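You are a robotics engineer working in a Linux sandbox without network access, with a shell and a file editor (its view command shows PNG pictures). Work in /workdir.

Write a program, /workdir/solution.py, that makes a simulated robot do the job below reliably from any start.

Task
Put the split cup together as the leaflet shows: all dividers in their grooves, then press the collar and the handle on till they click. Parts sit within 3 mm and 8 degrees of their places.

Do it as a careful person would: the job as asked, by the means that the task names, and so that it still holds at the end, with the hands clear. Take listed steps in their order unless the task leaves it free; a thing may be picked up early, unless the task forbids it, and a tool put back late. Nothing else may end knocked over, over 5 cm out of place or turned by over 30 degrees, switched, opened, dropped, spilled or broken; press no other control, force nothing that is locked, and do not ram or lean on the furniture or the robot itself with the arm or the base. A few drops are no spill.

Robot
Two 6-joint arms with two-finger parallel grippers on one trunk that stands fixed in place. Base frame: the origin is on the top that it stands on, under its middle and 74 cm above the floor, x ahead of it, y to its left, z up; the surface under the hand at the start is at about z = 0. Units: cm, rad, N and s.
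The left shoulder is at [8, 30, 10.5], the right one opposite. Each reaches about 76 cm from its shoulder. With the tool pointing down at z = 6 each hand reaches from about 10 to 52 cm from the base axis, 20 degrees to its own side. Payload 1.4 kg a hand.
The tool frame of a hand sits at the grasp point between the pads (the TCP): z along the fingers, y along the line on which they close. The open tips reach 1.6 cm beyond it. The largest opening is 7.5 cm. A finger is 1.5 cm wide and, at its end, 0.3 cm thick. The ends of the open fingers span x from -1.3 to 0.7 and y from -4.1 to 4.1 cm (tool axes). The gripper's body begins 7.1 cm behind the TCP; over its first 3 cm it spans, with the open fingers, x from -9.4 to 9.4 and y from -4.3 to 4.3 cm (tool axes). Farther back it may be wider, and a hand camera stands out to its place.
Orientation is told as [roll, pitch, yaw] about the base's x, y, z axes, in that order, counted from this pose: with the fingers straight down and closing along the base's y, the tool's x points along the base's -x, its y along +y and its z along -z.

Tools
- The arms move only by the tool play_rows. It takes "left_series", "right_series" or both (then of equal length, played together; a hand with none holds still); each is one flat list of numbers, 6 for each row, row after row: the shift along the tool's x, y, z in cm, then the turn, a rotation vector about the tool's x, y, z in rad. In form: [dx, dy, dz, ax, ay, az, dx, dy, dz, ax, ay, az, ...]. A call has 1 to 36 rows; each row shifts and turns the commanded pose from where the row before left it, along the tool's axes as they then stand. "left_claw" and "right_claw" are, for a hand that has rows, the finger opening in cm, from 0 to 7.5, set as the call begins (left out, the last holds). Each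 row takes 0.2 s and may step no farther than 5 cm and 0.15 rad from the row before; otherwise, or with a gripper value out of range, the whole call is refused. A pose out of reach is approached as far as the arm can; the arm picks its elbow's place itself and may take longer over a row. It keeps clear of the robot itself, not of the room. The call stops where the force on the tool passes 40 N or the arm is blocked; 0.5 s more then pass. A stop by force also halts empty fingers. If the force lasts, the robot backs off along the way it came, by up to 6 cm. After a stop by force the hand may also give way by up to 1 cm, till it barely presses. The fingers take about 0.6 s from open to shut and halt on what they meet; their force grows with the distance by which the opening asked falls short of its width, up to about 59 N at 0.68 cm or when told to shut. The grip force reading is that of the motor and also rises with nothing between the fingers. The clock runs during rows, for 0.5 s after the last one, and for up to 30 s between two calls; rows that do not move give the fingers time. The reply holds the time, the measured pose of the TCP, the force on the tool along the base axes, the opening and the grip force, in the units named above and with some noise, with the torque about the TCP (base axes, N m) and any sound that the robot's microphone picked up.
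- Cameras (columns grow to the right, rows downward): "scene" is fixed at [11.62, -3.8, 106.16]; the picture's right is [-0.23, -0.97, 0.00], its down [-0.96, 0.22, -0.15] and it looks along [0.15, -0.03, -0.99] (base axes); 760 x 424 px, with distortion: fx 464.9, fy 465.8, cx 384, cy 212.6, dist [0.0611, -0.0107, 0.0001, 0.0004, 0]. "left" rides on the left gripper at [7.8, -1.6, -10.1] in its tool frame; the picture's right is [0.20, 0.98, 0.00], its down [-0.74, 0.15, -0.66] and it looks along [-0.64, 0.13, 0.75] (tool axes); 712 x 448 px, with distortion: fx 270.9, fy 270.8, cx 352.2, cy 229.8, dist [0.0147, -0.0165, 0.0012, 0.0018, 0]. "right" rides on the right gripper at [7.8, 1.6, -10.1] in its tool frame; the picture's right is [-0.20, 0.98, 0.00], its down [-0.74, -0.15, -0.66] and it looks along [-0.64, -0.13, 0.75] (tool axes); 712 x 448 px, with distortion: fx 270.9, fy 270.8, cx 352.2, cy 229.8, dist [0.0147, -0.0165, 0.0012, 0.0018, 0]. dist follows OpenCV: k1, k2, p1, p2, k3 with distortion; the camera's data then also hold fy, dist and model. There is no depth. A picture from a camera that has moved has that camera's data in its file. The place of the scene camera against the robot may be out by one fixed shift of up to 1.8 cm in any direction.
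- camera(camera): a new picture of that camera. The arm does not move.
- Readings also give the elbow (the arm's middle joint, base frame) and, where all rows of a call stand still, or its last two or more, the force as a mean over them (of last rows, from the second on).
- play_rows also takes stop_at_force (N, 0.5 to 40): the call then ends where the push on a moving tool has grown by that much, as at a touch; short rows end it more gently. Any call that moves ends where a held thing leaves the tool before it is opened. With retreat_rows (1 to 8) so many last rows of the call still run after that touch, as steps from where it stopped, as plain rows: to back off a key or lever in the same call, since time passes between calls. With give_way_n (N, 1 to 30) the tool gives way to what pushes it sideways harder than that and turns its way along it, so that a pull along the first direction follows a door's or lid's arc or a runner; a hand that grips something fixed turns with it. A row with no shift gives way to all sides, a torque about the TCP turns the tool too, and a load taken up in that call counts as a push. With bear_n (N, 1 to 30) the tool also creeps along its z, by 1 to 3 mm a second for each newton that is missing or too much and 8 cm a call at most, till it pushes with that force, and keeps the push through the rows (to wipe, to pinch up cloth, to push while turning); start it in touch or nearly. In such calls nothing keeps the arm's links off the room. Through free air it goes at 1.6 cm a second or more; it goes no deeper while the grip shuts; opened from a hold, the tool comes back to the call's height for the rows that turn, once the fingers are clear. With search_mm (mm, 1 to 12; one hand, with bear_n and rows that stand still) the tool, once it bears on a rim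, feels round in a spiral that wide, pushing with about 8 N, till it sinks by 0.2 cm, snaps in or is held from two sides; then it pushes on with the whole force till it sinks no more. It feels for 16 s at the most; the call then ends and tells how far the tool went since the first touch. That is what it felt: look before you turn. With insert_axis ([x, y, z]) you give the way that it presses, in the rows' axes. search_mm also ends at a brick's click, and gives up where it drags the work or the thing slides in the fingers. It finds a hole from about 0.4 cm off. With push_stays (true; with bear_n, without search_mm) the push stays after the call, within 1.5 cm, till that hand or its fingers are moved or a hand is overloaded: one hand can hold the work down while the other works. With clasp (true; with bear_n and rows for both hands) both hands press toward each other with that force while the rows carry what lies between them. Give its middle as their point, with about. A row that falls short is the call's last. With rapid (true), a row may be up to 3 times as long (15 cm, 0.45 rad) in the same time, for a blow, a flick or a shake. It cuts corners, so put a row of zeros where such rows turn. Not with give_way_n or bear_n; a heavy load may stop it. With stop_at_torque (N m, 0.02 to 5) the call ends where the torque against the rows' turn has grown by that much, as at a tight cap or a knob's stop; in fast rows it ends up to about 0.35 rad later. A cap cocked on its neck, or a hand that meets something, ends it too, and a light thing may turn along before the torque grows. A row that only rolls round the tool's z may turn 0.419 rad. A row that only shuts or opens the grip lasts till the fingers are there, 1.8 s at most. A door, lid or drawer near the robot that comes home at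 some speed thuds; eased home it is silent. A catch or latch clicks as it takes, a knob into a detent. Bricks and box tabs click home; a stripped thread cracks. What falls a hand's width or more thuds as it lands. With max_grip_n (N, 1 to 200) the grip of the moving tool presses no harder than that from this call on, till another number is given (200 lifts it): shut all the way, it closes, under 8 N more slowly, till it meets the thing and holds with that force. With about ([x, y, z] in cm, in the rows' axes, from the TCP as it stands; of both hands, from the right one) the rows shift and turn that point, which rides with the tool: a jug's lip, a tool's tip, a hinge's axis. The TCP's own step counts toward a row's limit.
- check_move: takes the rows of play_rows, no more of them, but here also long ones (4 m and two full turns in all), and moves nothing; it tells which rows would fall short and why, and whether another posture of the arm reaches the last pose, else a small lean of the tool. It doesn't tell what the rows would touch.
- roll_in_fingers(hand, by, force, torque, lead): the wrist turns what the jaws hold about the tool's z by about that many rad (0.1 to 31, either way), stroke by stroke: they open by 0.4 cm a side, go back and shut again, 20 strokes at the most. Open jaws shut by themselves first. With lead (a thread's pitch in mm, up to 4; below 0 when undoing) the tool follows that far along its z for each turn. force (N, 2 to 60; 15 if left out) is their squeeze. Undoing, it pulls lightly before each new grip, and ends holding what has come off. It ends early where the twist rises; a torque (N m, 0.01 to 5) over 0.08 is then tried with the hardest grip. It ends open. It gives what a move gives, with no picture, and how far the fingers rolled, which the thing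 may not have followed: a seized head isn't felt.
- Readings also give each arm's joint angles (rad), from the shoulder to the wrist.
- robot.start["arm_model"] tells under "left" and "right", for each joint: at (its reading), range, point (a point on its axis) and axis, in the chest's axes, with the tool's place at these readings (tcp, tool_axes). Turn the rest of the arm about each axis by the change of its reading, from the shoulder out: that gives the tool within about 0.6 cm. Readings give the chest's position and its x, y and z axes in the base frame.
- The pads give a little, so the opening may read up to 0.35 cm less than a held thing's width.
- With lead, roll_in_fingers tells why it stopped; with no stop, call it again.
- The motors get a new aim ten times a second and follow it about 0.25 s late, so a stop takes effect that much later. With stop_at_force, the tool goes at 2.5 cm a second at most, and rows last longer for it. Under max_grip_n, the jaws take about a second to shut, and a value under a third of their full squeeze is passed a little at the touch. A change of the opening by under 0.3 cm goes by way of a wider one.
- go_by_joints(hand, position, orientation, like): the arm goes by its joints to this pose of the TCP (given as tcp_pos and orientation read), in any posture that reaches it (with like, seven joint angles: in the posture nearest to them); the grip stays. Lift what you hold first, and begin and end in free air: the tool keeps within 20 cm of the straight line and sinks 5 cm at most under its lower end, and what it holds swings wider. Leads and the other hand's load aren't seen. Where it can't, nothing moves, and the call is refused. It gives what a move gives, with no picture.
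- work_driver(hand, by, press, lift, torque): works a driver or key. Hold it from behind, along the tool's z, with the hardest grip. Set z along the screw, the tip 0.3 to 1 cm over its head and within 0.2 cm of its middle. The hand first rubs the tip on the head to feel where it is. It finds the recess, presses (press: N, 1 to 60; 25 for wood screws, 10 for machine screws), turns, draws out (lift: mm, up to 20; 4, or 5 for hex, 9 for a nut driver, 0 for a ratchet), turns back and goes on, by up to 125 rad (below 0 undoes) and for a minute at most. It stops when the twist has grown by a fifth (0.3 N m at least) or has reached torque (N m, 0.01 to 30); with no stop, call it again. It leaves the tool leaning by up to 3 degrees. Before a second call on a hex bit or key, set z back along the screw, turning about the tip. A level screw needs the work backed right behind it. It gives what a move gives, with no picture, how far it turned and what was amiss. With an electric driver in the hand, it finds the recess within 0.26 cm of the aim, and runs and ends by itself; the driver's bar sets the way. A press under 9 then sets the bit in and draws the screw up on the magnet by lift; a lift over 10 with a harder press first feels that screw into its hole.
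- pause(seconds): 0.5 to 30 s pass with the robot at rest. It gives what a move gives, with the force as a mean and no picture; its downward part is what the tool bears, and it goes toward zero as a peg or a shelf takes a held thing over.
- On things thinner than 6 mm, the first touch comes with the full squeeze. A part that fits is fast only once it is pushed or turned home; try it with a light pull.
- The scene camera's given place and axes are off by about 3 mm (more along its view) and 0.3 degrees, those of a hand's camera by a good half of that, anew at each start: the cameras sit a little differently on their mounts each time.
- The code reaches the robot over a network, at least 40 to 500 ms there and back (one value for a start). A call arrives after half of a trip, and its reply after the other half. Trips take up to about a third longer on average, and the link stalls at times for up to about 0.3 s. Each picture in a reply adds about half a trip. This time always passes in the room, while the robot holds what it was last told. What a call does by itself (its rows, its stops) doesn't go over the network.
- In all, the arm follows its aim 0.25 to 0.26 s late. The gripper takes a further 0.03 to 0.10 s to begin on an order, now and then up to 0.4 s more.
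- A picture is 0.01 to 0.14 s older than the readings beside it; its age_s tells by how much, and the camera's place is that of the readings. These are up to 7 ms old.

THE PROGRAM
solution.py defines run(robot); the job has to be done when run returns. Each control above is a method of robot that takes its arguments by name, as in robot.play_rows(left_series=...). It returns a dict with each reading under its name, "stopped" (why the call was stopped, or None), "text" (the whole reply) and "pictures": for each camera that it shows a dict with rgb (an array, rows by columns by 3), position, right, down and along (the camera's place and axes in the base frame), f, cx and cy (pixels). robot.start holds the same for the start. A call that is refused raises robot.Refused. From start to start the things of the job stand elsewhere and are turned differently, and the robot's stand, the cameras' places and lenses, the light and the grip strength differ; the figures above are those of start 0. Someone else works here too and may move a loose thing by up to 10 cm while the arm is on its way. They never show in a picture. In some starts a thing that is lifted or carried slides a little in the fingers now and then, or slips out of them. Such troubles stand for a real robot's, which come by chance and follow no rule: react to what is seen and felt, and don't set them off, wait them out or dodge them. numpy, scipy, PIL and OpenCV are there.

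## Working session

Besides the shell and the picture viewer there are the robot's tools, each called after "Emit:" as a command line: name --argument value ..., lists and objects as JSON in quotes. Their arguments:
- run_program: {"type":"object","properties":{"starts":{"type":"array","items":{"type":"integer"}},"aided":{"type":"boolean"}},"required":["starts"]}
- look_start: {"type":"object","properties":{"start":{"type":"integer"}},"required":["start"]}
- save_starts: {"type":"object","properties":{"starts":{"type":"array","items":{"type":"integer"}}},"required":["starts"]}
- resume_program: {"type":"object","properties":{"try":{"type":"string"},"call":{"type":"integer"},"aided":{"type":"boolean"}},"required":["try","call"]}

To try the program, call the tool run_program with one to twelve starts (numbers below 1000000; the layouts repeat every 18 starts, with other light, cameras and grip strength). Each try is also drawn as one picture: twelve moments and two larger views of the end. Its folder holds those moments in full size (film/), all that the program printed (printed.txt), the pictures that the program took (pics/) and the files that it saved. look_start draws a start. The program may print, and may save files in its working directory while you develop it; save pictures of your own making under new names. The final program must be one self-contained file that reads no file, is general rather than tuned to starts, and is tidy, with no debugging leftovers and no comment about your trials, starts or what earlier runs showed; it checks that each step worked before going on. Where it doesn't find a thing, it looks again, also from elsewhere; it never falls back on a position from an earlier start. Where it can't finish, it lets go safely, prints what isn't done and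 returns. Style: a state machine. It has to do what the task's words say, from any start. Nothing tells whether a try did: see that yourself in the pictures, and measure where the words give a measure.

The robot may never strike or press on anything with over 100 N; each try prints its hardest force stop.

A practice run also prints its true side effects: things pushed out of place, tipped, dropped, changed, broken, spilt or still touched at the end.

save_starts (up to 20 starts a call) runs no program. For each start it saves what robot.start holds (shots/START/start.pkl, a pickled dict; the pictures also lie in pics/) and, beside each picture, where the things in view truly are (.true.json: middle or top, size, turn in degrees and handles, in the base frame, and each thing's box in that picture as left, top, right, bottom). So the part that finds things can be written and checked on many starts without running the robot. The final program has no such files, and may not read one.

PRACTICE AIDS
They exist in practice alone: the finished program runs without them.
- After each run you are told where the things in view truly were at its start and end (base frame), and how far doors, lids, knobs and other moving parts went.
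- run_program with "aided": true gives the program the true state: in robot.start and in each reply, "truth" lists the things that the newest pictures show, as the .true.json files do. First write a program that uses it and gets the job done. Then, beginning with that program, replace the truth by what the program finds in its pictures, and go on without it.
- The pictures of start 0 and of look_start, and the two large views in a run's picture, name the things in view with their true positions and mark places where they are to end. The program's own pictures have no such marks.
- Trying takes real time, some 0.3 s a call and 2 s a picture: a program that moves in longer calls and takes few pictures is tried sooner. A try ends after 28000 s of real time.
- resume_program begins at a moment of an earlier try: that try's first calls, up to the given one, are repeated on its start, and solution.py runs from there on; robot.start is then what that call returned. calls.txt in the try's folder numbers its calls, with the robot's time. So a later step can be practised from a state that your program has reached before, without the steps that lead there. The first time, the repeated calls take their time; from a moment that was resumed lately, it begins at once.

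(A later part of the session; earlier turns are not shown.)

```bash
cd /workdir; cat src/h_job.py
```

```text
# ---------------------------------------------------------------- the job

MOST_SETBACKS = 5
NUDGED = (spread(0.03, 0.005), spread(0.5, 0.1))
WIGGLES = (0, 0, 1, 0, 1.3, 1, 0, 1.3)
OVERVIEWS = (("right", (32, -8, 3), (0.4, 0.45, -0.8)), ("right", (33, -26, 2), (0.5, 0.0, -0.85)),
             ("left", (34, 8, 3), (0.0, -0.6, -0.8)), ("right", (42, -12, 2), (0.5, 0.4, -0.8)),
             ("left", (33, 24, 2), (0.5, 0.0, -0.85)), ("right", (24, -38, 2), (0.1, -0.5, -0.85)))


class Job:
    """The state machine. Each state does one step, checks it, and gives the next state."""

    def __init__(self, robot):
        self.robot, self.cell = robot, Cell(robot)
        self.part = self.plan = self.arm = None
        self.shunned = []
        self.setbacks = self.tries = self.presses = self.clicks = 0

    def run(self, state):
        while state:
            DBG("STATE", state.__name__, self.part and self.part.name)  #DBG
            DBG_snap(self, state)  #DBG
            try:
                state = state()
            except (Trouble, self.robot.Refused) as trouble:
                DBG("TROUBLE", trouble)  #DBG
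                print(f"{state.__name__}: {trouble}")
                self.setbacks += 1
                if state == self.finish:
                    state = self.report
                else:
                    state = self.recover if self.setbacks <= MOST_SETBACKS else self.finish

    # -- finding the cup and the parts

    def _overviews(self):
        """Takes one picture after another of the places where the work can be."""
        cell = self.cell
        for side, target, wish in OVERVIEWS:
            arm = getattr(cell, side)
            cell.park(cell.other(arm))
            if cell.watch(arm, target, [wish], 27):
                yield arm, arm.picture()

    def survey(self):
        cell = self.cell
        for arm in cell.arms:
            cell.park(arm)
        for arm, view in self._overviews():
            merit, found = cell.search(arm, view, cell.cup)
            if merit > 0.55 and any(self._lay_out(arm, view, found @ pose(R=rz(turn))) for turn in (0, pi)):
                if self._calibrate(arm) and self._calibrate(cell.other(arm)):
                    return self.choose
            for thing in (*cell.parts, cell.cup, cell.board):
                thing.forget()
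        raise Trouble("the cup is not to be seen")

    def _lay_out(self, arm, view, T):
        """Supposes that the cup stands at this pose; True if the dividers are then seen in their holders."""
        cell = self.cell
        cell.lay(cell.cup, T, 3.0, 0.15)
        standing = [part for part in cell.parts if part.holder is not None]
        for part in standing:
            part.put(cell.board, part.holder, spread([0.15, 0.05, 0.03], [0.02, 0.005, 0.015]))
        return cell.sight(arm, view, cell.cup) and sum(bool(cell.sight(arm, view, part)) for part in standing) >= 2

    def _calibrate(self, arm):
        """Looks at the cup from several sides, which tells the errors of the arm's readings."""
        cell, toward = self.cell, -np.sign(arm.shoulder[1])
        cell.park(cell.other(arm))
        seen = 0
        for wish, distance in (((0.1, 0.6 * toward, -0.8), 27), ((0.65, 0.3 * toward, -0.7), 22), ((-0.2, 0.6 * toward, -0.75), 22)):
            if cell.watch(arm, apply(cell.cup.pose, (0, 0, 5)), [wish], distance, subject=[cell.cup], margin=4.0):
                seen += cell.cup in cell.look(arm, cell.cup, *cell.parts)
        return seen >= 2

    def choose(self):
        cell = self.cell
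        left = [part for part in cell.parts if part not in cell.seated]
        if not left:
            return self.finish
        self.part, self.shunned, self.setbacks, self.presses, self.clicks = left[0], [], 0, 0, cell.clicks
        return self.make_plan if self.part.known and cell.seated else self.find

    def _close_views(self, place):
        """Takes pictures of a place from near by, each from another side."""
        cell = self.cell
        for arm in sorted(cell.arms, key=lambda arm: norm(place - arm.shoulder)):
            outward = unit((place - arm.shoulder) * [1, 1, 0])
            cell.park(cell.other(arm))
            for side, slant in ((0.7, 0.55), (-0.7, 0.55), (0, 0.2)):
                if cell.watch(arm, place, [rz(side) @ (slant * outward - 0.8 * Z)], 19, size=2.5):
                    yield arm, arm.picture()

    def _look_closely(self, part, place, astray):
        """Searches for the part around this place; True if two views agree on how it lies."""
        cell, finds = self.cell, []
        for count, (arm, view) in zip(range(4), self._close_views(place)):
            cell.sight(arm, view, cell.cup)
            merit, T = cell.search(arm, view, part, place, astray)
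            if merit > GOOD_FIT:
                twins = [T] if part.kind.twin is None else [T, T @ part.kind.twin]
                offs = [twist_between(A, B) for A in twins for other, B in finds if merit + other > 0.95]
                if any(norm(off[:3]) < 2.5 and norm(off[3:]) < 0.3 for off in offs):
                    cell.lay(part, T, astray=astray)
                    if cell.sight(arm, view, part):
                        return True
                finds.append((merit, T))
                place = apply(T, part.kind.solid.middle)
            elif len(finds) < count:
                break
        part.forget()
        return False

    def _hunt(self, part, astray):
        """Looks for a part where it was last, then in one picture after another; True if it is found."""
        cell, tried = self.cell, []

        def pictures():
            for arm in cell.arms:
                cell.park(arm)
            yield cell.scene, cell.scene.picture()
            yield from self._overviews()

        if part.last_seen is not None and self._look_closely(part, np.r_[part.last_seen[:2], BOARD_TOP + 1], astray):
            return True
        for eye, view in pictures():
            cell.sight(eye, view, cell.cup)
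            merit, T = cell.search(eye, view, part, None, astray)
            if merit > 0.4:
                place = apply(T, part.kind.solid.middle)
                if all(norm(place - other) > 3 or merit > before + 0.08 for before, other in tried):
                    if self._look_closely(part, place, astray):
                        return True
                    tried.append((merit, place))
        return False

    def find(self):
        """Finds the part, and the other loose ones, which may be in the way."""
        for part in self.cell.parts:
            if not part.known and not self._hunt(part, False) and part is self.part and not self._hunt(part, True):
                raise Trouble(f"the {part.name} is not to be seen")
        DBG([(part.name, apply(part.pose, part.kind.solid.middle)) for part in self.cell.parts[4:] if part.known])  #DBG
        return self.make_plan

    def make_plan(self):
        planner, held = Planner(self.cell, self.part, self.shunned), self.part.parent in self.cell.arms
        self.plan = planner.plan_from_hand(self.arm) if held else planner.plan()
        DBG_plan(self.plan)  #DBG
        if self.plan is None and held:
            return self.put_aside
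        if self.plan is None:
            self.part.forget()
            raise Trouble(f"no grip takes the {self.part.name} to its seat")
        return self._carry_on() if held else self.pick

    def _carry_on(self):
        if self.plan.spot is not None:
            return self.set_down
        return self.bring if self.plan.meeting is None else self.hand_over

    # -- gripping and letting go

    def _go(self, arm, T, step=1.5):
        if not arm.go(T, step=step):
            raise Trouble(f"the {arm.name} hand was stopped")

    def _settle(self, arm, goal, within=0.12):
        """Brings the tool to a pose as nearly as its joints allow."""
        for _ in range(4):
            self._go(arm, goal)
            miss = twist_between(arm.pose, goal)
            if norm(miss[:3]) < within and norm(miss[3:]) < 0.02:
                break

    def _sink(self, arm, *depths):
        """Moves the aim straight down through these depths, also in touch; False if the arm is stopped."""
        return arm.steer([np.r_[-depth * arm.pose[2, :3], 0, 0, 0] for depth in depths])

    def _approach(self, arm, grip, way, distances):
        """Closes in on the part along `way`, with a look before each step."""
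        cell, part = self.cell, self.part
        for distance in distances:
            view = arm.picture()
            cell.sight(arm, view, cell.cup)
            if not cell.sight(arm, view, part, NUDGED):
                if part.parent not in cell.arms:
                    part.forget()
                raise Trouble(f"the {part.name} is no longer where it was")
            self._settle(arm, shifted(part.pose @ grip.tool, -distance * way))

    def _grasp(self, arm, grip):
        """Shuts the fingers, which draw the part between them into line."""
        part = self.part
        off = twist_between(arm.pose, part.pose @ grip.tool) * [1, 0, 1, 0, 1, 0]
        arm.set_fingers(0)
        DBG_arm(arm, "grasped", off)  #DBG
        if not arm.grips(grip):
            self.shunned.append(grip)
            arm.set_fingers(grip.opening)
            raise Trouble(f"the fingers did not shut on the {part.name} as they should")
        cov = carry_spread(spread([0.15, 0.08, 0.15], [0.02, 0.04, 0.02]), grip.tool, HERE)
        part.put(arm, nudge(HERE, off) @ inv(grip.tool), cov)
        arm.load, arm.grip, self.arm = part, grip, arm

    def _holding(self, *helpers):
        """Measures how the part sits in the fingers, where it may have slid; False if it is not seen there."""
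        cell, part, arm = self.cell, self.part, self.arm
        slides = [carry_spread(spread([slide, 0.01, slide], [0.004, turn, 0.004]), arm.grip.tool, HERE)
                  for slide, turn in ((0.03, 0.006), (0.35, 0.1), (0.7, 0.35))]
        seen = False
        for eye in (arm, *helpers):
            view = eye.picture()
            cell.sight(eye, view, cell.cup)
            seen |= bool(cell.sight(eye, view, part, [NO_SLACK] if seen else slides))
        return seen and arm.grips(arm.grip)

    def _see_load(self, *helpers):
        if not self._holding(*helpers):
            raise Trouble(f"the {self.part.name} is not in the hand as it should be")

    def _let_go(self, parent):
        """Eases the push, opens the fingers a little and lifts them clear."""
        arm, part, T = self.arm, self.part, self.part.pose
        if arm.lag[2] < -0.5:
            self._sink(arm, arm.lag[2] + 0.3, arm.lag[2] + 0.3)
        arm.set_fingers(min(7.5, arm.grip.width + 0.6))
        part.put(parent, inv(parent.pose) @ T, spread(0.2, 0.03))
        arm.load = None
        arm.go(shifted(arm.pose, 3.5 * Z))

    def _above(self, hold):
        """Brings the open hand over its grip on the part."""
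        arm, T = hold.arm, self.part.pose @ hold.grip.tool
        top = max(height for height in (2.5, 3.5, 4.5) if height < 3 or arm.room(shifted(T, height * Z)) > JOINT_ROOM)
        self.cell.park(self.cell.other(arm))
        self.cell.move(arm, joints_for(arm.shoulder, shifted(T, top * Z)), hold.grip.opening)

    def pick(self):
        arm, grip = self.plan.pick.arm, self.plan.pick.grip
        self._above(self.plan.pick)
        self._approach(arm, grip, -Z, (2.3, 0.0))
        self._grasp(arm, grip)
        self._go(arm, shifted(arm.pose, 2.5 * Z), 0.8)
        DBG_arm(arm, "lifted")  #DBG
        self._see_load()
        return self._carry_on()

    def _lay_down(self, spot):
        """Lowers the part, from just over this pose, onto the board and lets go."""
        self._settle(self.arm, shifted(spot @ inv(self.part.local), 0.6 * Z), 0.2)
        self._sink(self.arm, 0.3, 0.6, 0.9, 1.1, 1.1)
        DBG_arm(self.arm, "set down", twist_between(spot, self.part.pose))  #DBG
        self._let_go(self.cell.board)

    def set_down(self):
        """Lays the part down where another grip can take it to its seat."""
        cell, arm, part, spot = self.cell, self.arm, self.part, self.plan.spot
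        cell.move(arm, joints_for(arm.shoulder, shifted(spot @ self.plan.pick.grip.tool, 2.5 * Z)))
        self._see_load()
        self._lay_down(spot)
        if not cell.sight(arm, arm.picture(), part, NUDGED):
            part.forget()
            return self.find
        return self.make_plan

    def put_aside(self):
        """Lays the part down on a free place, however it is held."""
        cell, arm, part = self.cell, self.arm, self.part
        for spot in Planner(cell, part).low_spots(arm):
            stops = cell.way(arm, joints_for(arm.shoulder, shifted(spot @ inv(part.local), 2.5 * Z)))
            if stops is not None and arm.travel(stops):
                self._lay_down(spot)
                part.forget()
                return self.find
        raise Trouble(f"there is no place to lay the {part.name} down")

    def hand_over(self):
        cell, part, giver, taker, grip = self.cell, self.part, self.arm, self.plan.seat.arm, self.plan.seat.grip
        cell.move(giver, joints_for(giver.shoulder, self.plan.meeting @ self.plan.pick.grip.tool))
        self._see_load()
        T = part.pose @ grip.tool
        cell.move(taker, joints_for(taker.shoulder, T @ pose(-4 * Z)), grip.opening)
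        self._approach(taker, grip, T[:3, 2], (2.5, 1.5, 0.0))
        self._grasp(taker, grip)
        giver.set_fingers(giver.grip.opening)
        giver.load = None
        self._go(giver, giver.pose @ pose(-4 * Z))
        self._see_load()
        cell.park(giver)
        return self.bring

    # -- putting a part in

    def _target(self, height):
        """The part's pose at this height over its seat."""
        seat = min(self.cell.seats(self.part), key=lambda T: norm(twist_between(T, self.plan.seat.place)[3:]))
        return seat @ pose(height * Z)

    def _tool_for(self, height):
        return self._target(height) @ inv(self.part.local)

    def _miss(self, height=0.0):
        """How the part is off that pose; the shift is that of its leading point."""
        lead = pose(self.part.kind.lead)
        return twist_between(self._target(height) @ lead, self.part.pose @ lead)

    def _watch_entry(self):
        """Has the other hand's camera watch the place where the part meets the cup."""
        cell, part, arm = self.cell, self.part, self.arm
        helper, entry = cell.other(arm), part.kind.entry
        target = apply(self._target(entry), part.kind.lead)
        avoid = arm.bodies(joints_for(arm.shoulder, self._tool_for(0)))[:5]
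        sides = [cell.cup.pose[:3, :3] @ (-0.25, y, -0.5) for y in (0.8, -0.8)]
        raised = [(part.kind.solid, self._target(entry + 0.4))]
        if not (part.kind is HANDLE and cell.watch(helper, target, sides, 18, avoid=avoid + raised, size=0.6)):
            wish = (0.55, -0.5 * np.sign(helper.shoulder[1]), -0.65)
            cell.watch(helper, target, [wish], 20, subject=[cell.cup, *cell.parts], avoid=avoid)
        DBG("helper", helper.pose[:3, 3], unit(target - helper.camera().pose[:3, 3]), norm(target - helper.camera().pose[:3, 3]))  #DBG

    def bring(self):
        cell, part, arm = self.cell, self.part, self.arm
        goal = joints_for(arm.shoulder, self._tool_for(part.kind.entry + HOVER))
        if arm.room(arm.tool_at(goal)) < 0.02:
            raise Trouble(f"the {part.name} cannot be put in as it is held")
        cell.move(arm, goal)
        self._watch_entry()
        self._see_load(cell.other(arm))
        DBG_miss(self, "arrived", part.kind.entry + HOVER)  #DBG
        self._line_up(part.kind.entry + 0.9, 1)
        self.tries = 0
        return self.align

    def _see_both(self):
        """Measures the part against the cup, with both hands' cameras."""
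        cell = self.cell
        self._see_load(cell.other(self.arm))
        doubt = cell.belief.spread_of(cell.cup.guess().inverse() @ self.part.guess())
        if np.trace(doubt[:3, :3]) > 0.4 ** 2:
            raise Trouble("the cup is not seen where it stood")

    def _line_up(self, height, looks):
        """Steers the part to this height over its seat until the cameras find it within its tolerance."""
        arm, tolerance = self.arm, np.array(self.part.kind.tolerance)
        for _ in range(looks):
            for _ in range(4):
                self._go(arm, self._tool_for(height))
                if np.all(np.abs(self._miss(height)) < tolerance):
                    break
            self._see_both()
            DBG_miss(self, "lined", height)  #DBG
            if np.all(np.abs(self._miss(height)) < 1.3 * tolerance):
                break

    def align(self):
        if self.tries == len(WIGGLES):
            self.shunned.append(self.arm.grip)
            raise Trouble(f"the {self.part.name} does not go in")
        self._line_up(self.part.kind.entry + 0.35, 3)
        return self.engage

    def _wiggle(self, size, depth):
        """Twists that swing the part's leading point from the wrist while they sink by `depth`."""
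        to_tool = adjoint(inv(self.arm.pose) @ self.part.pose @ pose(self.part.kind.lead))
        k = np.arange(1, 33)[:, None]
        swings = size * np.array(self.part.kind.wiggle) * np.sin(k * [3 * pi / 16, pi / 4])
        return [to_tool @ [x, y, -depth * n / 32, -y / 22, x / 22, 0] for n, (x, y) in enumerate(swings, 1)]

    def engage(self):
        """Lowers the part lightly onto its entry, and sees whether it sinks in."""
        arm, entry, size = self.arm, self.part.kind.entry, WIGGLES[self.tries]
        self.tries += 1
        depth = self._miss(entry)[2] + 0.55
        if not (arm.steer(self._wiggle(size, depth)) if size else self._sink(arm, *np.array([1, 2, 3, 4, 4]) * depth / 4)):
            raise Trouble(f"the {arm.name} hand was stopped")
        DBG_arm(arm, "pushed", size, self._miss(entry)[:3])  #DBG
        self.cell.cup.loosen(spread([0.03, 0.03, 0.005], 0.003))
        self._see_both()
        DBG_miss(self, "engaged", entry)  #DBG
        return self.lower if self._miss(entry)[2] < -0.17 else self.draw_back

    def draw_back(self):
        """Lifts a part that has caught on an edge."""
        rise = 0.6 - self._miss(self.part.kind.entry)[2] - min(self.arm.lag[2], 0)
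        self._sink(self.arm, -rise / 2, -rise, -rise)
        self._see_load(self.cell.other(self.arm))
        return self.align

    @property
    def _clicked(self):
        return self.cell.clicks > self.clicks

    def lower(self):
        """Slides the part home; one that is to click is pushed on till it does."""
        arm, part = self.arm, self.part
        while (height := self._miss()[2]) > 1.0:
            goal = max(height - (0.8 if height > part.kind.entry - 0.6 else 2.0), 0.3)
            self._go(arm, self._tool_for(goal), 0.7)
            DBG_arm(arm, "lowered", self._miss()[:3])  #DBG
            if self._miss()[2] > (height + goal) / 2:
                DBG("blocked")  #DBG
                return self.draw_back
        depth = height + 0.4
        self._sink(arm, depth / 2, depth, depth)
        DBG_arm(arm, "home", self._miss()[:3])  #DBG
        for _ in range(3):
            if part.kind.pressing and not self._clicked and self._miss()[2] < 0.5:
                self._sink(arm, 0.25, 0.5, 0.5, 0.5)
                DBG_arm(arm, "harder", self._miss()[:3])  #DBG
        if not self._clicked:
            self._see_load(self.cell.other(arm))
            DBG_miss(self, "home", 0)  #DBG
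            if self._miss()[2] > 0.55:
                return self.draw_back
        self._let_go(self.cell.cup)
        return self.check

    def check(self):
        """Measures where the part has come to sit; the collar and the handle must have clicked."""
        cell, part = self.cell, self.part
        seen = False
        for arm in cell.arms:
            view = arm.picture()
            cell.sight(arm, view, cell.cup)
            seen |= bool(cell.sight(arm, view, part, [NO_SLACK] if seen else NUDGED))
        DBG_miss(self, "checked", 0)  #DBG
        DBG(DBG_truth(part.name.split()[-1]))  #DBG
        miss = self._miss()
        aside, above, turn = norm(miss[:2]), miss[2], norm(miss[3:])
        if not self._clicked:
            if not seen:
                part.forget()
                raise Trouble(f"the {part.name} is not at its seat")
            if part.kind.pressing and aside < 0.5 and above < 0.8 and turn < 0.2 and self.presses < 3:
                return self.press
            if part.kind.pressing or aside > 0.3 or above > 0.3 or turn > 0.12:
                self.presses = 0
                raise Trouble(f"the {part.name} does not sit right")
        part.put(cell.cup, part.seat, spread(0.03, 0.005))
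        cell.seated.append(part)
        return self.choose

    def press(self):
        """Presses on the part with the fingertips, harder and harder, till it clicks."""
        self.presses += 1
        hold = Planner(self.cell, self.part, self.shunned).pressing()
        if hold is None:
            raise Trouble(f"no hand can press the {self.part.name}")
        DBG_plan(Plan(hold, 0))  #DBG
        arm, going = hold.arm, True
        self.shunned.append(hold.grip)
        self._above(hold)
        self._approach(arm, hold.grip, -Z, (1.5, 0.2))
        while going and not self._clicked and arm.lag[2] > -self.presses:
            going = self._sink(arm, 0.25, 0.5, 0.5, 0.5)
            DBG_arm(arm, "pressed", twist_between(self.part.pose @ hold.grip.tool, arm.pose)[:3])  #DBG
            going &= twist_between(self.part.pose, arm.pose @ inv(hold.grip.tool))[2] > -1.0
        push = min(arm.lag[2], 0)
        self._sink(arm, push / 2, push, push - 1.5, push - 3.0)
        return self.check

    # -- when things go wrong, and the end

    def recover(self):
        """Takes stock after a step has failed."""
        cell, part, arm = self.cell, self.part, self.arm
        if part is None:
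            for thing in (*cell.parts, cell.cup, cell.board):
                thing.forget()
            return self.survey
        for hand in cell.arms:
            if not hand.load and cell.clearance(hand, hand.joints, cell.obstacles(hand)) < 1.0:
                hand.go(hand.pose @ pose(-3 * Z))
            cell.sight(hand, hand.picture(), cell.cup, (NO_SLACK, NUDGED[1]))
        if part.parent in cell.arms:
            arm.set_fingers(0)
            if arm.opening > 0.09:
                if self.plan and self.plan.seat and norm(self._miss()[:2]) < 2 and self._miss(part.kind.entry + 1)[2] < 0:
                    arm.go(shifted(arm.pose, -self._miss(part.kind.entry + 1)[2] * Z), step=0.7)
                return self.make_plan if self._holding() else self.put_aside
            part.forget()
            arm.load = None
        return self.make_plan if part.known else self.find

    def finish(self):
        """Lays down what is still held, and takes the hands clear of the work."""
        if self.arm and self.arm.load:
            self.put_aside()
        for arm in self.cell.arms:
            self.cell.park(arm)
        return self.report

    def report(self):
        left = [part.name for part in self.cell.parts if part not in self.cell.seated]
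        print("Not done: " + ", ".join(left) if left else "The cup is put together.")


def run(robot):
    robot = DBG_Robot(robot)  #DBG
    try:  #DBG
        if SNAP:  #DBG
            job, state = DBG_restore(robot, zlib.decompress(base64.b64decode(SNAP)))  #DBG
            exec(PATCH, globals(), {"job": job})  #DBG
        else:  #DBG
            job = Job(robot)  #DBG
            state = job.survey  #DBG
        job.run(state)  #DBG
    finally:  #DBG
        robot.dump()  #DBG
    return  #DBG
    job = Job(robot)
    job.run(job.survey)
```

```bash
cd /workdir; cat src/a_math.py src/b_solid.py src/c_kit.py
```

```text
"""Assembles the split cup: dividers into their grooves, then the collar, then the handle.

The arms' readings are off by some degrees, so every fine move is steered by the hand cameras:
solid models of the parts are fitted to the edges in the pictures. Lengths are in cm, angles in rad.
"""
from dataclasses import dataclass, field

import cv2
import numpy as np
from numpy import pi, radians
from numpy.linalg import inv, norm
from scipy.spatial import ConvexHull


# ---------------------------------------------------------------- rigid motions

def rot(vector):
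    return cv2.Rodrigues(np.array(vector, float))[0]


def rx(angle):
    return rot([angle, 0, 0])


def ry(angle):
    return rot([0, angle, 0])


def rz(angle):
    return rot([0, 0, angle])


def rotvec(R):
    skew = np.array([R[2, 1] - R[1, 2], R[0, 2] - R[2, 0], R[1, 0] - R[0, 1]]) / 2
    sine, cosine = norm(skew), (np.trace(R) - 1) / 2
    if sine < 1e-6:
        return skew if cosine > 0 else cv2.Rodrigues(np.array(R))[0].ravel()
    return skew / sine * np.arctan2(sine, cosine)


def pose(p=(0, 0, 0), R=np.eye(3)):
    T = np.eye(4)
    T[:3, :3], T[:3, 3] = R, p
    return T


def apply(T, points):
    return np.asarray(points, float) @ T[:3, :3].T + T[:3, 3]


def shifted(T, by):
    return pose(T[:3, 3] + by, T[:3, :3])


def nudge(T, twist):
    """T moved by a shift and a turn along its own axes."""
    return T @ pose(twist[:3], rot(twist[3:]))


def twist_between(A, B):
    D = inv(A) @ B
    return np.r_[D[:3, 3], rotvec(D[:3, :3])]


def blend(A, B, share):
    return nudge(A, twist_between(A, B) * share)


def adjoint(T):
    R, (x, y, z) = T[:3, :3], T[:3, 3]
    return np.block([[R, np.array([[0, -z, y], [z, 0, -x], [-y, x, 0]]) @ R], [np.zeros((3, 3)), R]])


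def spread(shift, turn):
    """Covariance of a pose from the standard deviations along and about its axes."""
    return np.diag(np.r_[np.broadcast_to(shift, 3), np.broadcast_to(turn, 3)] ** 2)


def carry_spread(cov, source, target):
    """The covariance of the frame `source`, told in the frame `target` that is fixed to it."""
    A = adjoint(inv(target) @ source)
    return A @ cov @ A.T


def yaw_of(T):
    return np.arctan2(T[1, 0], T[0, 0])


def unit(v):
    return v / (norm(v, axis=-1, keepdims=True) + 1e-12)


# ---------------------------------------------------------------- solids

def box(x0, x1, y0, y1, z0, z1):
    return np.array([[x, y, z] for x in (x0, x1) for y in (y0, y1) for z in (z0, z1)], float)


def prism(outline, axis, low, high):
    """A convex outline in the two other axes, drawn out along `axis`."""
    return np.vstack([np.insert(np.array(outline, float), axis, level, axis=1) for level in (low, high)])


def mirrored(piece, axis):
    return piece * np.where(np.arange(3) == axis, -1, 1)


class Solid:
    """A union of convex pieces, with points along its edges.

    `shade` names the picture channel in which the solid stands out from what lies behind it.
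    With `creases`, edges between a well lit face and a shaded one count too.
    """

    def __init__(self, pieces, shade=None, creases=False, step=0.25):
        self.shade = shade
        self.corners = np.vstack(pieces)
        self.low, self.high = self.corners.min(0), self.corners.max(0)
        self.middle = (self.low + self.high) / 2
        self.radius = norm(self.corners - self.middle, axis=1).max()
        hulls = [ConvexHull(piece) for piece in pieces]
        faces = [np.unique(hull.equations.round(6) + 0.0, axis=0) for hull in hulls]
        most = max(map(len, faces))
        self.planes = np.array([np.vstack([f] + [f[:1]] * (most - len(f))) for f in faces])
        self._sample_edges(hulls, step)
        self.probes = np.vstack([self.corners, self.points])
        self.probes = self.probes[np.unique((self.probes / 0.5).round(), axis=0, return_index=True)[1]]
        self.probes = np.unique(np.vstack([self.probes, self.corners]), axis=0)
        self.creases, self._lighter = creases, {}

    def _sample_edges(self, hulls, step):
        rows, first = [], 0
        for hull in hulls:
            for a, neighbours in enumerate(hull.neighbors):
                for b in neighbours[neighbours > a]:
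                    na, nb = hull.equations[a, :3], hull.equations[b, :3]
                    if na @ nb < 0.999:
                        i, j = np.intersect1d(hull.simplices[a], hull.simplices[b])
                        count = max(1, round(norm(hull.points[i] - hull.points[j]) / step))
                        rows += [(first + i, first + j, (k + 0.5) / count, *na, *nb) for k in range(count)]
            first += len(hull.points)
        rows = np.array(rows)
        start, end = self.corners[rows[:, 0].astype(int)], self.corners[rows[:, 1].astype(int)]
        points, na, nb = start + (end - start) * rows[:, 2:3], rows[:, 3:6], rows[:, 6:9]
        cosine = np.sum(na * nb, axis=1, keepdims=True)
        free = ((self.distance(points + 0.02 * unit(nb - cosine * na) - 0.002 * na) > 0)
                & (self.distance(points + 0.02 * unit(na - cosine * nb) - 0.002 * nb) > 0))
        self.points, self.tangents = points[free], unit(end - start)[free]
        self.normals = np.stack([na, nb], axis=1)[free]
        self.rows = rows[free]

    def _light(self, face, sky):
        """The share of the sky's light that falls on one of the two faces beside each edge point."""
        mine, other = self.normals[:, face], self.normals[:, 1 - face]
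        spots = self.points + 0.01 * mine - 0.12 * unit(other - mine * np.sum(mine * other, axis=1)[:, None])
        return sum(np.clip(mine @ d, 0, 1) * ~self.hides(200 * d, spots) for d in sky) / norm(sky.sum(0))

    def lighter(self, up):
        """How much more light the first face beside each edge point gets than the second."""
        key = tuple(np.round(1.3 * up))
        if key not in self._lighter:
            sky = np.array([rz(k * pi / 6) @ ry(slant) @ [0, 0, 1] for k in range(12) for slant in (0.4, 0.9, 1.3)])
            sky = sky @ (rz(np.arctan2(key[1], key[0])) @ ry(np.arccos(key[2] / norm(key)))).T
            self._lighter[key] = self._light(0, sky) - self._light(1, sky) if self.creases else np.zeros(len(self.points))
        return self._lighter[key]

    def distance(self, points):
        """A lower bound of each point's distance to the solid; negative inside."""
        levels = points @ self.planes[..., :3].reshape(-1, 3).T + self.planes[..., 3].ravel()
        return levels.reshape(len(points), *self.planes.shape[:2]).max(2).min(1)

    def hides(self, eye, points, grow=0.0):
        """Which of the points the solid hides from the eye (all in the solid's frame)."""
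        rays = points - eye
        nearest = np.clip(rays @ (self.middle - eye) / np.sum(rays ** 2, axis=1), 0, 1)
        close = norm(eye + rays * nearest[:, None] - self.middle, axis=1) < self.radius + grow + 0.1
        hidden = np.zeros(len(points), bool)
        if close.any():
            level = self.planes[..., :3] @ eye + self.planes[..., 3] - grow
            rate = (rays[close] @ self.planes[..., :3].reshape(-1, 3).T).reshape(-1, *level.shape)
            at = -level / np.where(np.abs(rate) < 1e-9, 1e-9, rate)
            enter = np.where(rate <= -1e-9, at, 0).max(2)
            leave = np.where(rate > -1e-9, at, 1).min(2)
            hidden[close] = (np.minimum(leave, 1) - enter > 1e-4).any(1)
        return hidden


def gap(bodies, others, enough=3.0):
    """The least distance between two lists of (solid, pose), or `enough` if it is more."""
    least = enough
    for a, A in bodies:
        for b, B in others:
            if norm(apply(A, a.middle) - apply(B, b.middle)) - a.radius - b.radius < least:
                for probe, solid, T in ((a, b, inv(B) @ A), (b, a, inv(A) @ B)):
                    points = apply(T, probe.probes)
                    points = points[np.all((points > solid.low - least) & (points < solid.high + least), axis=1)]
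                    if len(points):
                        least = min(least, solid.distance(points).min())
                        if least < -0.35:
                            return least
    return least


def clear_of(points, others, margin):
    """Which rows of a table of points keep the margin from all the (solid, pose)."""
    clear = np.ones(len(points), bool)
    for solid, T in others:
        local = apply(inv(T), points)
        near = np.all((local > solid.low - margin) & (local < solid.high + margin), axis=2) & clear[:, None]
        if near.any():
            near[near] = solid.distance(local[near]) < margin
            clear &= ~near.any(1)
    return clear
# ---------------------------------------------------------------- the kit
# The cup's frame: origin under its middle, x toward the lug. The board's frame is that of the nest.

HERE = np.eye(4)
BOARD_TOP = 1.8
GROOVE_PITCH = 1.675


def walls(a, b, thickness, corner, height):
    cut, x, y = 0.293 * corner, a - thickness, b - thickness
    end = prism([(x, -y), (a - cut, cut - b), (a, corner - b), (a, b - corner), (a - cut, b - cut), (x, y)], 2, 0, height)
    side = prism([(-x, y), (cut - a, b - cut), (corner - a, b), (a - corner, b), (a - cut, b - cut), (x, y)], 2, 0, height)
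    return [end, mirrored(end, 0), side, mirrored(side, 1)]


def cup_pieces():
    pieces = walls(4.3, 4.5, 0.31, 0.45, 7.0) + [box(-3.99, 3.99, -4.19, 4.19, 0, 0.4)]
    for k in range(-2, 3):
        a, b = (k - 0.5) * GROOVE_PITCH + 0.183, (k + 0.5) * GROOVE_PITCH - 0.183
        rib = prism([(a, 0.4), (b, 0.4), (b, 6.45), (b - 0.05, 6.55), (a + 0.05, 6.55), (a, 6.45)], 0, 3.6, 3.99)
        pieces += [rib, mirrored(rib, 0)]
    cheek = box(5.0, 6.0, 0.5, 0.89, 2.18, 5.0)
    return pieces + [box(4.3, 5.0, -0.89, 0.89, 2.18, 5.0), box(6.0, 6.39, -0.89, 0.89, 2.18, 5.0), cheek, mirrored(cheek, 1)]


def divider_pieces(height):
    """Origin in the middle of the lower edge, x along it."""
    body = [(3.62, 0), (3.92, 0.3), (3.92, 6.3), (3.82, 6.4)]
    tab = [(1.56, 6.4), (1.56, height - 0.25), (1.31, height)]
    return [prism(half + [(-x, z) for x, z in half], 1, -0.14, 0.14) for half in (body, tab)]


def collar_pieces():
    """Origin in the middle of the skirt's lower rim, the spout toward -x."""
    sided = [box(-4.36, 4.36, 4.0, 4.55, 1.0, 1.4),
             prism([(-7.25, 1.39), (-4.42, 4.36), (-4.28, 4.22), (-7.11, 1.25)], 2, 1.4, 1.68),
             prism([(-4.42, 4.36), (-3.55, 4.64), (-3.55, 4.44), (-4.28, 4.22)], 2, 1.4, 1.68)]
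    spout = prism([(-4.56, 4.26), (-7.31, 1.31), (-7.31, -1.31), (-4.56, -4.26)], 2, 1.22, 1.4)
    ends = [box(3.51, 4.36, -4.0, 4.0, 1.0, 1.4), box(-4.36, -3.47, -4.0, 4.0, 1.0, 1.4), spout]
    return walls(4.66, 4.85, 0.3, 0.7, 1.4) + ends + sided + [mirrored(piece, 1) for piece in sided]


def handle_pieces():
    """Origin at the root of the peg, which points along -z; x toward the bar."""
    return [box(-0.52, 4.43, -0.77, 0.77, 0, 1.02), box(3.15, 4.43, -0.73, 0.73, -4.47, 0),
            box(-0.45, 0.45, -0.45, 0.45, -2.37, 0)]


@dataclass
class Grip:
    """The tool's pose in a part's frame, the width it grips and the opening it comes with."""
    tool: np.ndarray
    width: float
    opening: float
    cost: float


def pinches(point, closing, approach, depth, width, opening, tilts=(0, 15, 30, -15), best=0, cost=0.0):
    """Grips about one point, with the camera on either side. The fingertips pass the point by `depth`.

    A positive tilt (degrees) lowers the camera's side of the hand.
    """
    grips = []
    for y in (np.array(closing), -np.array(closing)):
        for tilt in tilts:
            t = radians(tilt)
            R = np.c_[np.cross(y, approach), y, approach] @ ry(-t)
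            tip = np.array(point) + R[:, 2] * (depth - 0.65 * abs(np.sin(t))) / np.cos(t)
            grips.append(Grip(pose(tip - R @ [0.25, 0, 1.6], R), width, opening, cost + abs(tilt - best) / 60))
    return grips


@dataclass
class Kind:
    """A sort of part.

    `rests` are the ways it can lie (the first `usual` of them when laid out by hand),
    `seating` the grips that can put it in and `carrying` the others.
    Its `lead` point meets the cup `entry` above the seat, and must then be aligned within `tolerance`
    (a twist); `wiggle` is how much it may be swung along x and y to find its way in.
    `pressing` are the ways to press it till it clicks. `twin` is a turn that leaves it looking the same.
    """
    solid: Solid
    rests: list
    seating: list = field(default_factory=list)
    carrying: list = field(default_factory=list)
    pressing: list = field(default_factory=list)
    lead: tuple = (0, 0, 0)
    entry: float = 0.0
    tolerance: tuple = ()
    wiggle: tuple = ()
    twin: np.ndarray = None
    usual: int = 1

    def resting(self, R, x, y, level):
        """The pose, turned by R, with its middle over (x, y) and its lowest point at this level."""
        corners = self.solid.corners @ R.T
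        return pose(np.r_[[x, y] - (R @ self.solid.middle)[:2], level - corners[:, 2].min()], R)


X, Y, Z = np.eye(3)


def divider_kind(height, shade):
    seating = pinches((0, 0, height - 1.0), Y, -Z, 0.9, 0.28, 2.6, (20, 25, 30, 35, 40, 45), best=30)
    carrying = [grip for side in (Y, -Y) for x in (2.8, -2.8) for grip in pinches((x, 0, 3.2), Z, side, 0.1, 6.4, 7.5)]
    carrying += [grip for side in (Y, -Y) for grip in pinches((0, 0, 7.4), X, side, 0.1, 3.12, 5.0, cost=0.3)]
    carrying += [grip for side in (X, -X) for grip in pinches(3.1 * side + 3.2 * Z, Y, -side, 0.7, 0.28, 2.6)]
    carrying += pinches((0, 0, 0.8), Y, Z, 0.7, 0.28, 2.6)
    return Kind(Solid(divider_pieces(height), shade), [rx(pi / 2)], seating, carrying, entry=6.15,
                tolerance=(0.12, 0.06, 0.15, 0.025, 0.025, 0.015), wiggle=(0.0, 0.5), twin=pose(R=rz(pi)))


def collar_kind():
    tilts = (0, 10, 20, 30, -10)
    seating = [grip for y in (4.4, -4.4) for x in (0, 1.5, -1.5)
               for grip in pinches((x, y, 1.0), Y, -Z, 0.65, 0.87, 2.4, tilts, best=15, cost=abs(x) / 6)]
    carrying = pinches((4.05, 0, 1.0), X, -Z, 0.7, 1.16, 2.8, tilts)
    carrying += [grip for y in (4.7, -4.7) for grip in pinches((0, y, 0.4), Y, Z, 0.55, 0.3, 2.4)]
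    pressing = pinches((0, 0, 1.4), X, -Z, -0.1, 7.5, 7.5, (0, 10, 20, 30, -10, -20))
    return Kind(Solid(collar_pieces(), "dark", True), [rx(0), rx(pi) @ ry(-0.03)], seating, carrying, pressing,
                entry=1.0, tolerance=(0.08, 0.08, 0.15, 0.02, 0.02, 0.015), wiggle=(0.4, 0.4))


def handle_kind():
    seating = pinches((2.0, 0, 0.5), Y, -Z, 0.7, 1.6, 3.4, (0, 10, 20, 30, 40), best=20)
    carrying, tilts = [], (0, 10, 20, 30, -10, -20, -30)
    for side in (Y, -Y):
        carrying += pinches((3.79, 0, -3.45), X, side, 0.55, 1.28, 3.0, tilts)
        carrying += pinches((1.95, 0, 0.3), X, side, 0.55, 4.96, 7.0, cost=0.2)
        carrying += pinches((0, 0, -0.67), Z, side, 0.55, 3.42, 5.4, cost=0.4)
        carrying += pinches((3.79, 0, -1.72), Z, side, 0.55, 5.5, 7.3, cost=0.4)
    pressing = [grip for closing in (X, Y) for grip in pinches((0.3, 0, 1.02), closing, -Z, -0.1, 0, 0, tilts)]
    rests = [rx(pi / 2), rx(-pi / 2), ry(-0.54), rx(pi), ry(pi / 2)]
    return Kind(Solid(handle_pieces(), "dark", True, 0.2), rests, seating, carrying, pressing, lead=(0, 0, -2.37),
                entry=2.2, tolerance=(0.07, 0.07, 0.15, 0.03, 0.03, 0.03), wiggle=(0.4, 0.4), usual=3)


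CUP = Kind(Solid(cup_pieces(), "light", True), [rx(0)])
TALL, SHORT = divider_kind(10.8, "teal"), divider_kind(9.0, "pink")
COLLAR, HANDLE = collar_kind(), handle_kind()

# In the leaflet's order: name, kind, seat in the cup, and the holder on the board that it may stand in.
STEPS = [
    ("first tall divider", TALL, pose((0, 0.5 * GROOVE_PITCH, 0.4)), pose((-14, -3, 0))),
    ("second tall divider", TALL, pose((0, -0.5 * GROOVE_PITCH, 0.4)), pose((-26, 4, 0))),
    ("first short divider", SHORT, pose((0, 1.5 * GROOVE_PITCH, 0.4)), pose((-14, 4, 0))),
    ("second short divider", SHORT, pose((0, -1.5 * GROOVE_PITCH, 0.4)), pose((-26, -3, 0))),
    ("collar", COLLAR, pose((0, 0, 6.0)), None),
    ("handle", HANDLE, pose((5.5, 0, 5.2)), None),
]

NEST = Solid(walls(5.2, 5.4, 0.8, 0.1, 0.8), step=0.6)
HOLDER = Solid([box(-2.9, 2.9, 0.2, 1.0, 0, 1.5), box(-2.9, 2.9, -1.0, -0.2, 0, 1.5)], step=0.6)
FITTINGS = [(NEST, HERE), (Solid([box(-1.1, 1.1, -1.1, 1.1, 0, 5.0)], step=0.6), pose((16, 11.5, 0)))]
FITTINGS += [(HOLDER, holder) for *_, holder in STEPS if holder is not None]
BOARD = Solid([box(-36, 36, -10, 22, -BOARD_TOP, 0)], step=200)
TABLE = Solid([box(-5, 90, -90, 90, -5, 0)], step=200)
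UNSURVEYED = Solid([box(16, 90, -55, 55, 0, 14), box(52, 90, -40, 30, 14, 28)], step=200)
LEAFLET = Solid([prism([(23.5, -2), (36.5, 25), (45, 25), (45, -2)], 0, -27, 27)], step=3)
POLE = Solid([box(-3, 8.5, -6, 6, 0, 11), box(-20, 7, -6, 6, 11, 60)], step=3)
```

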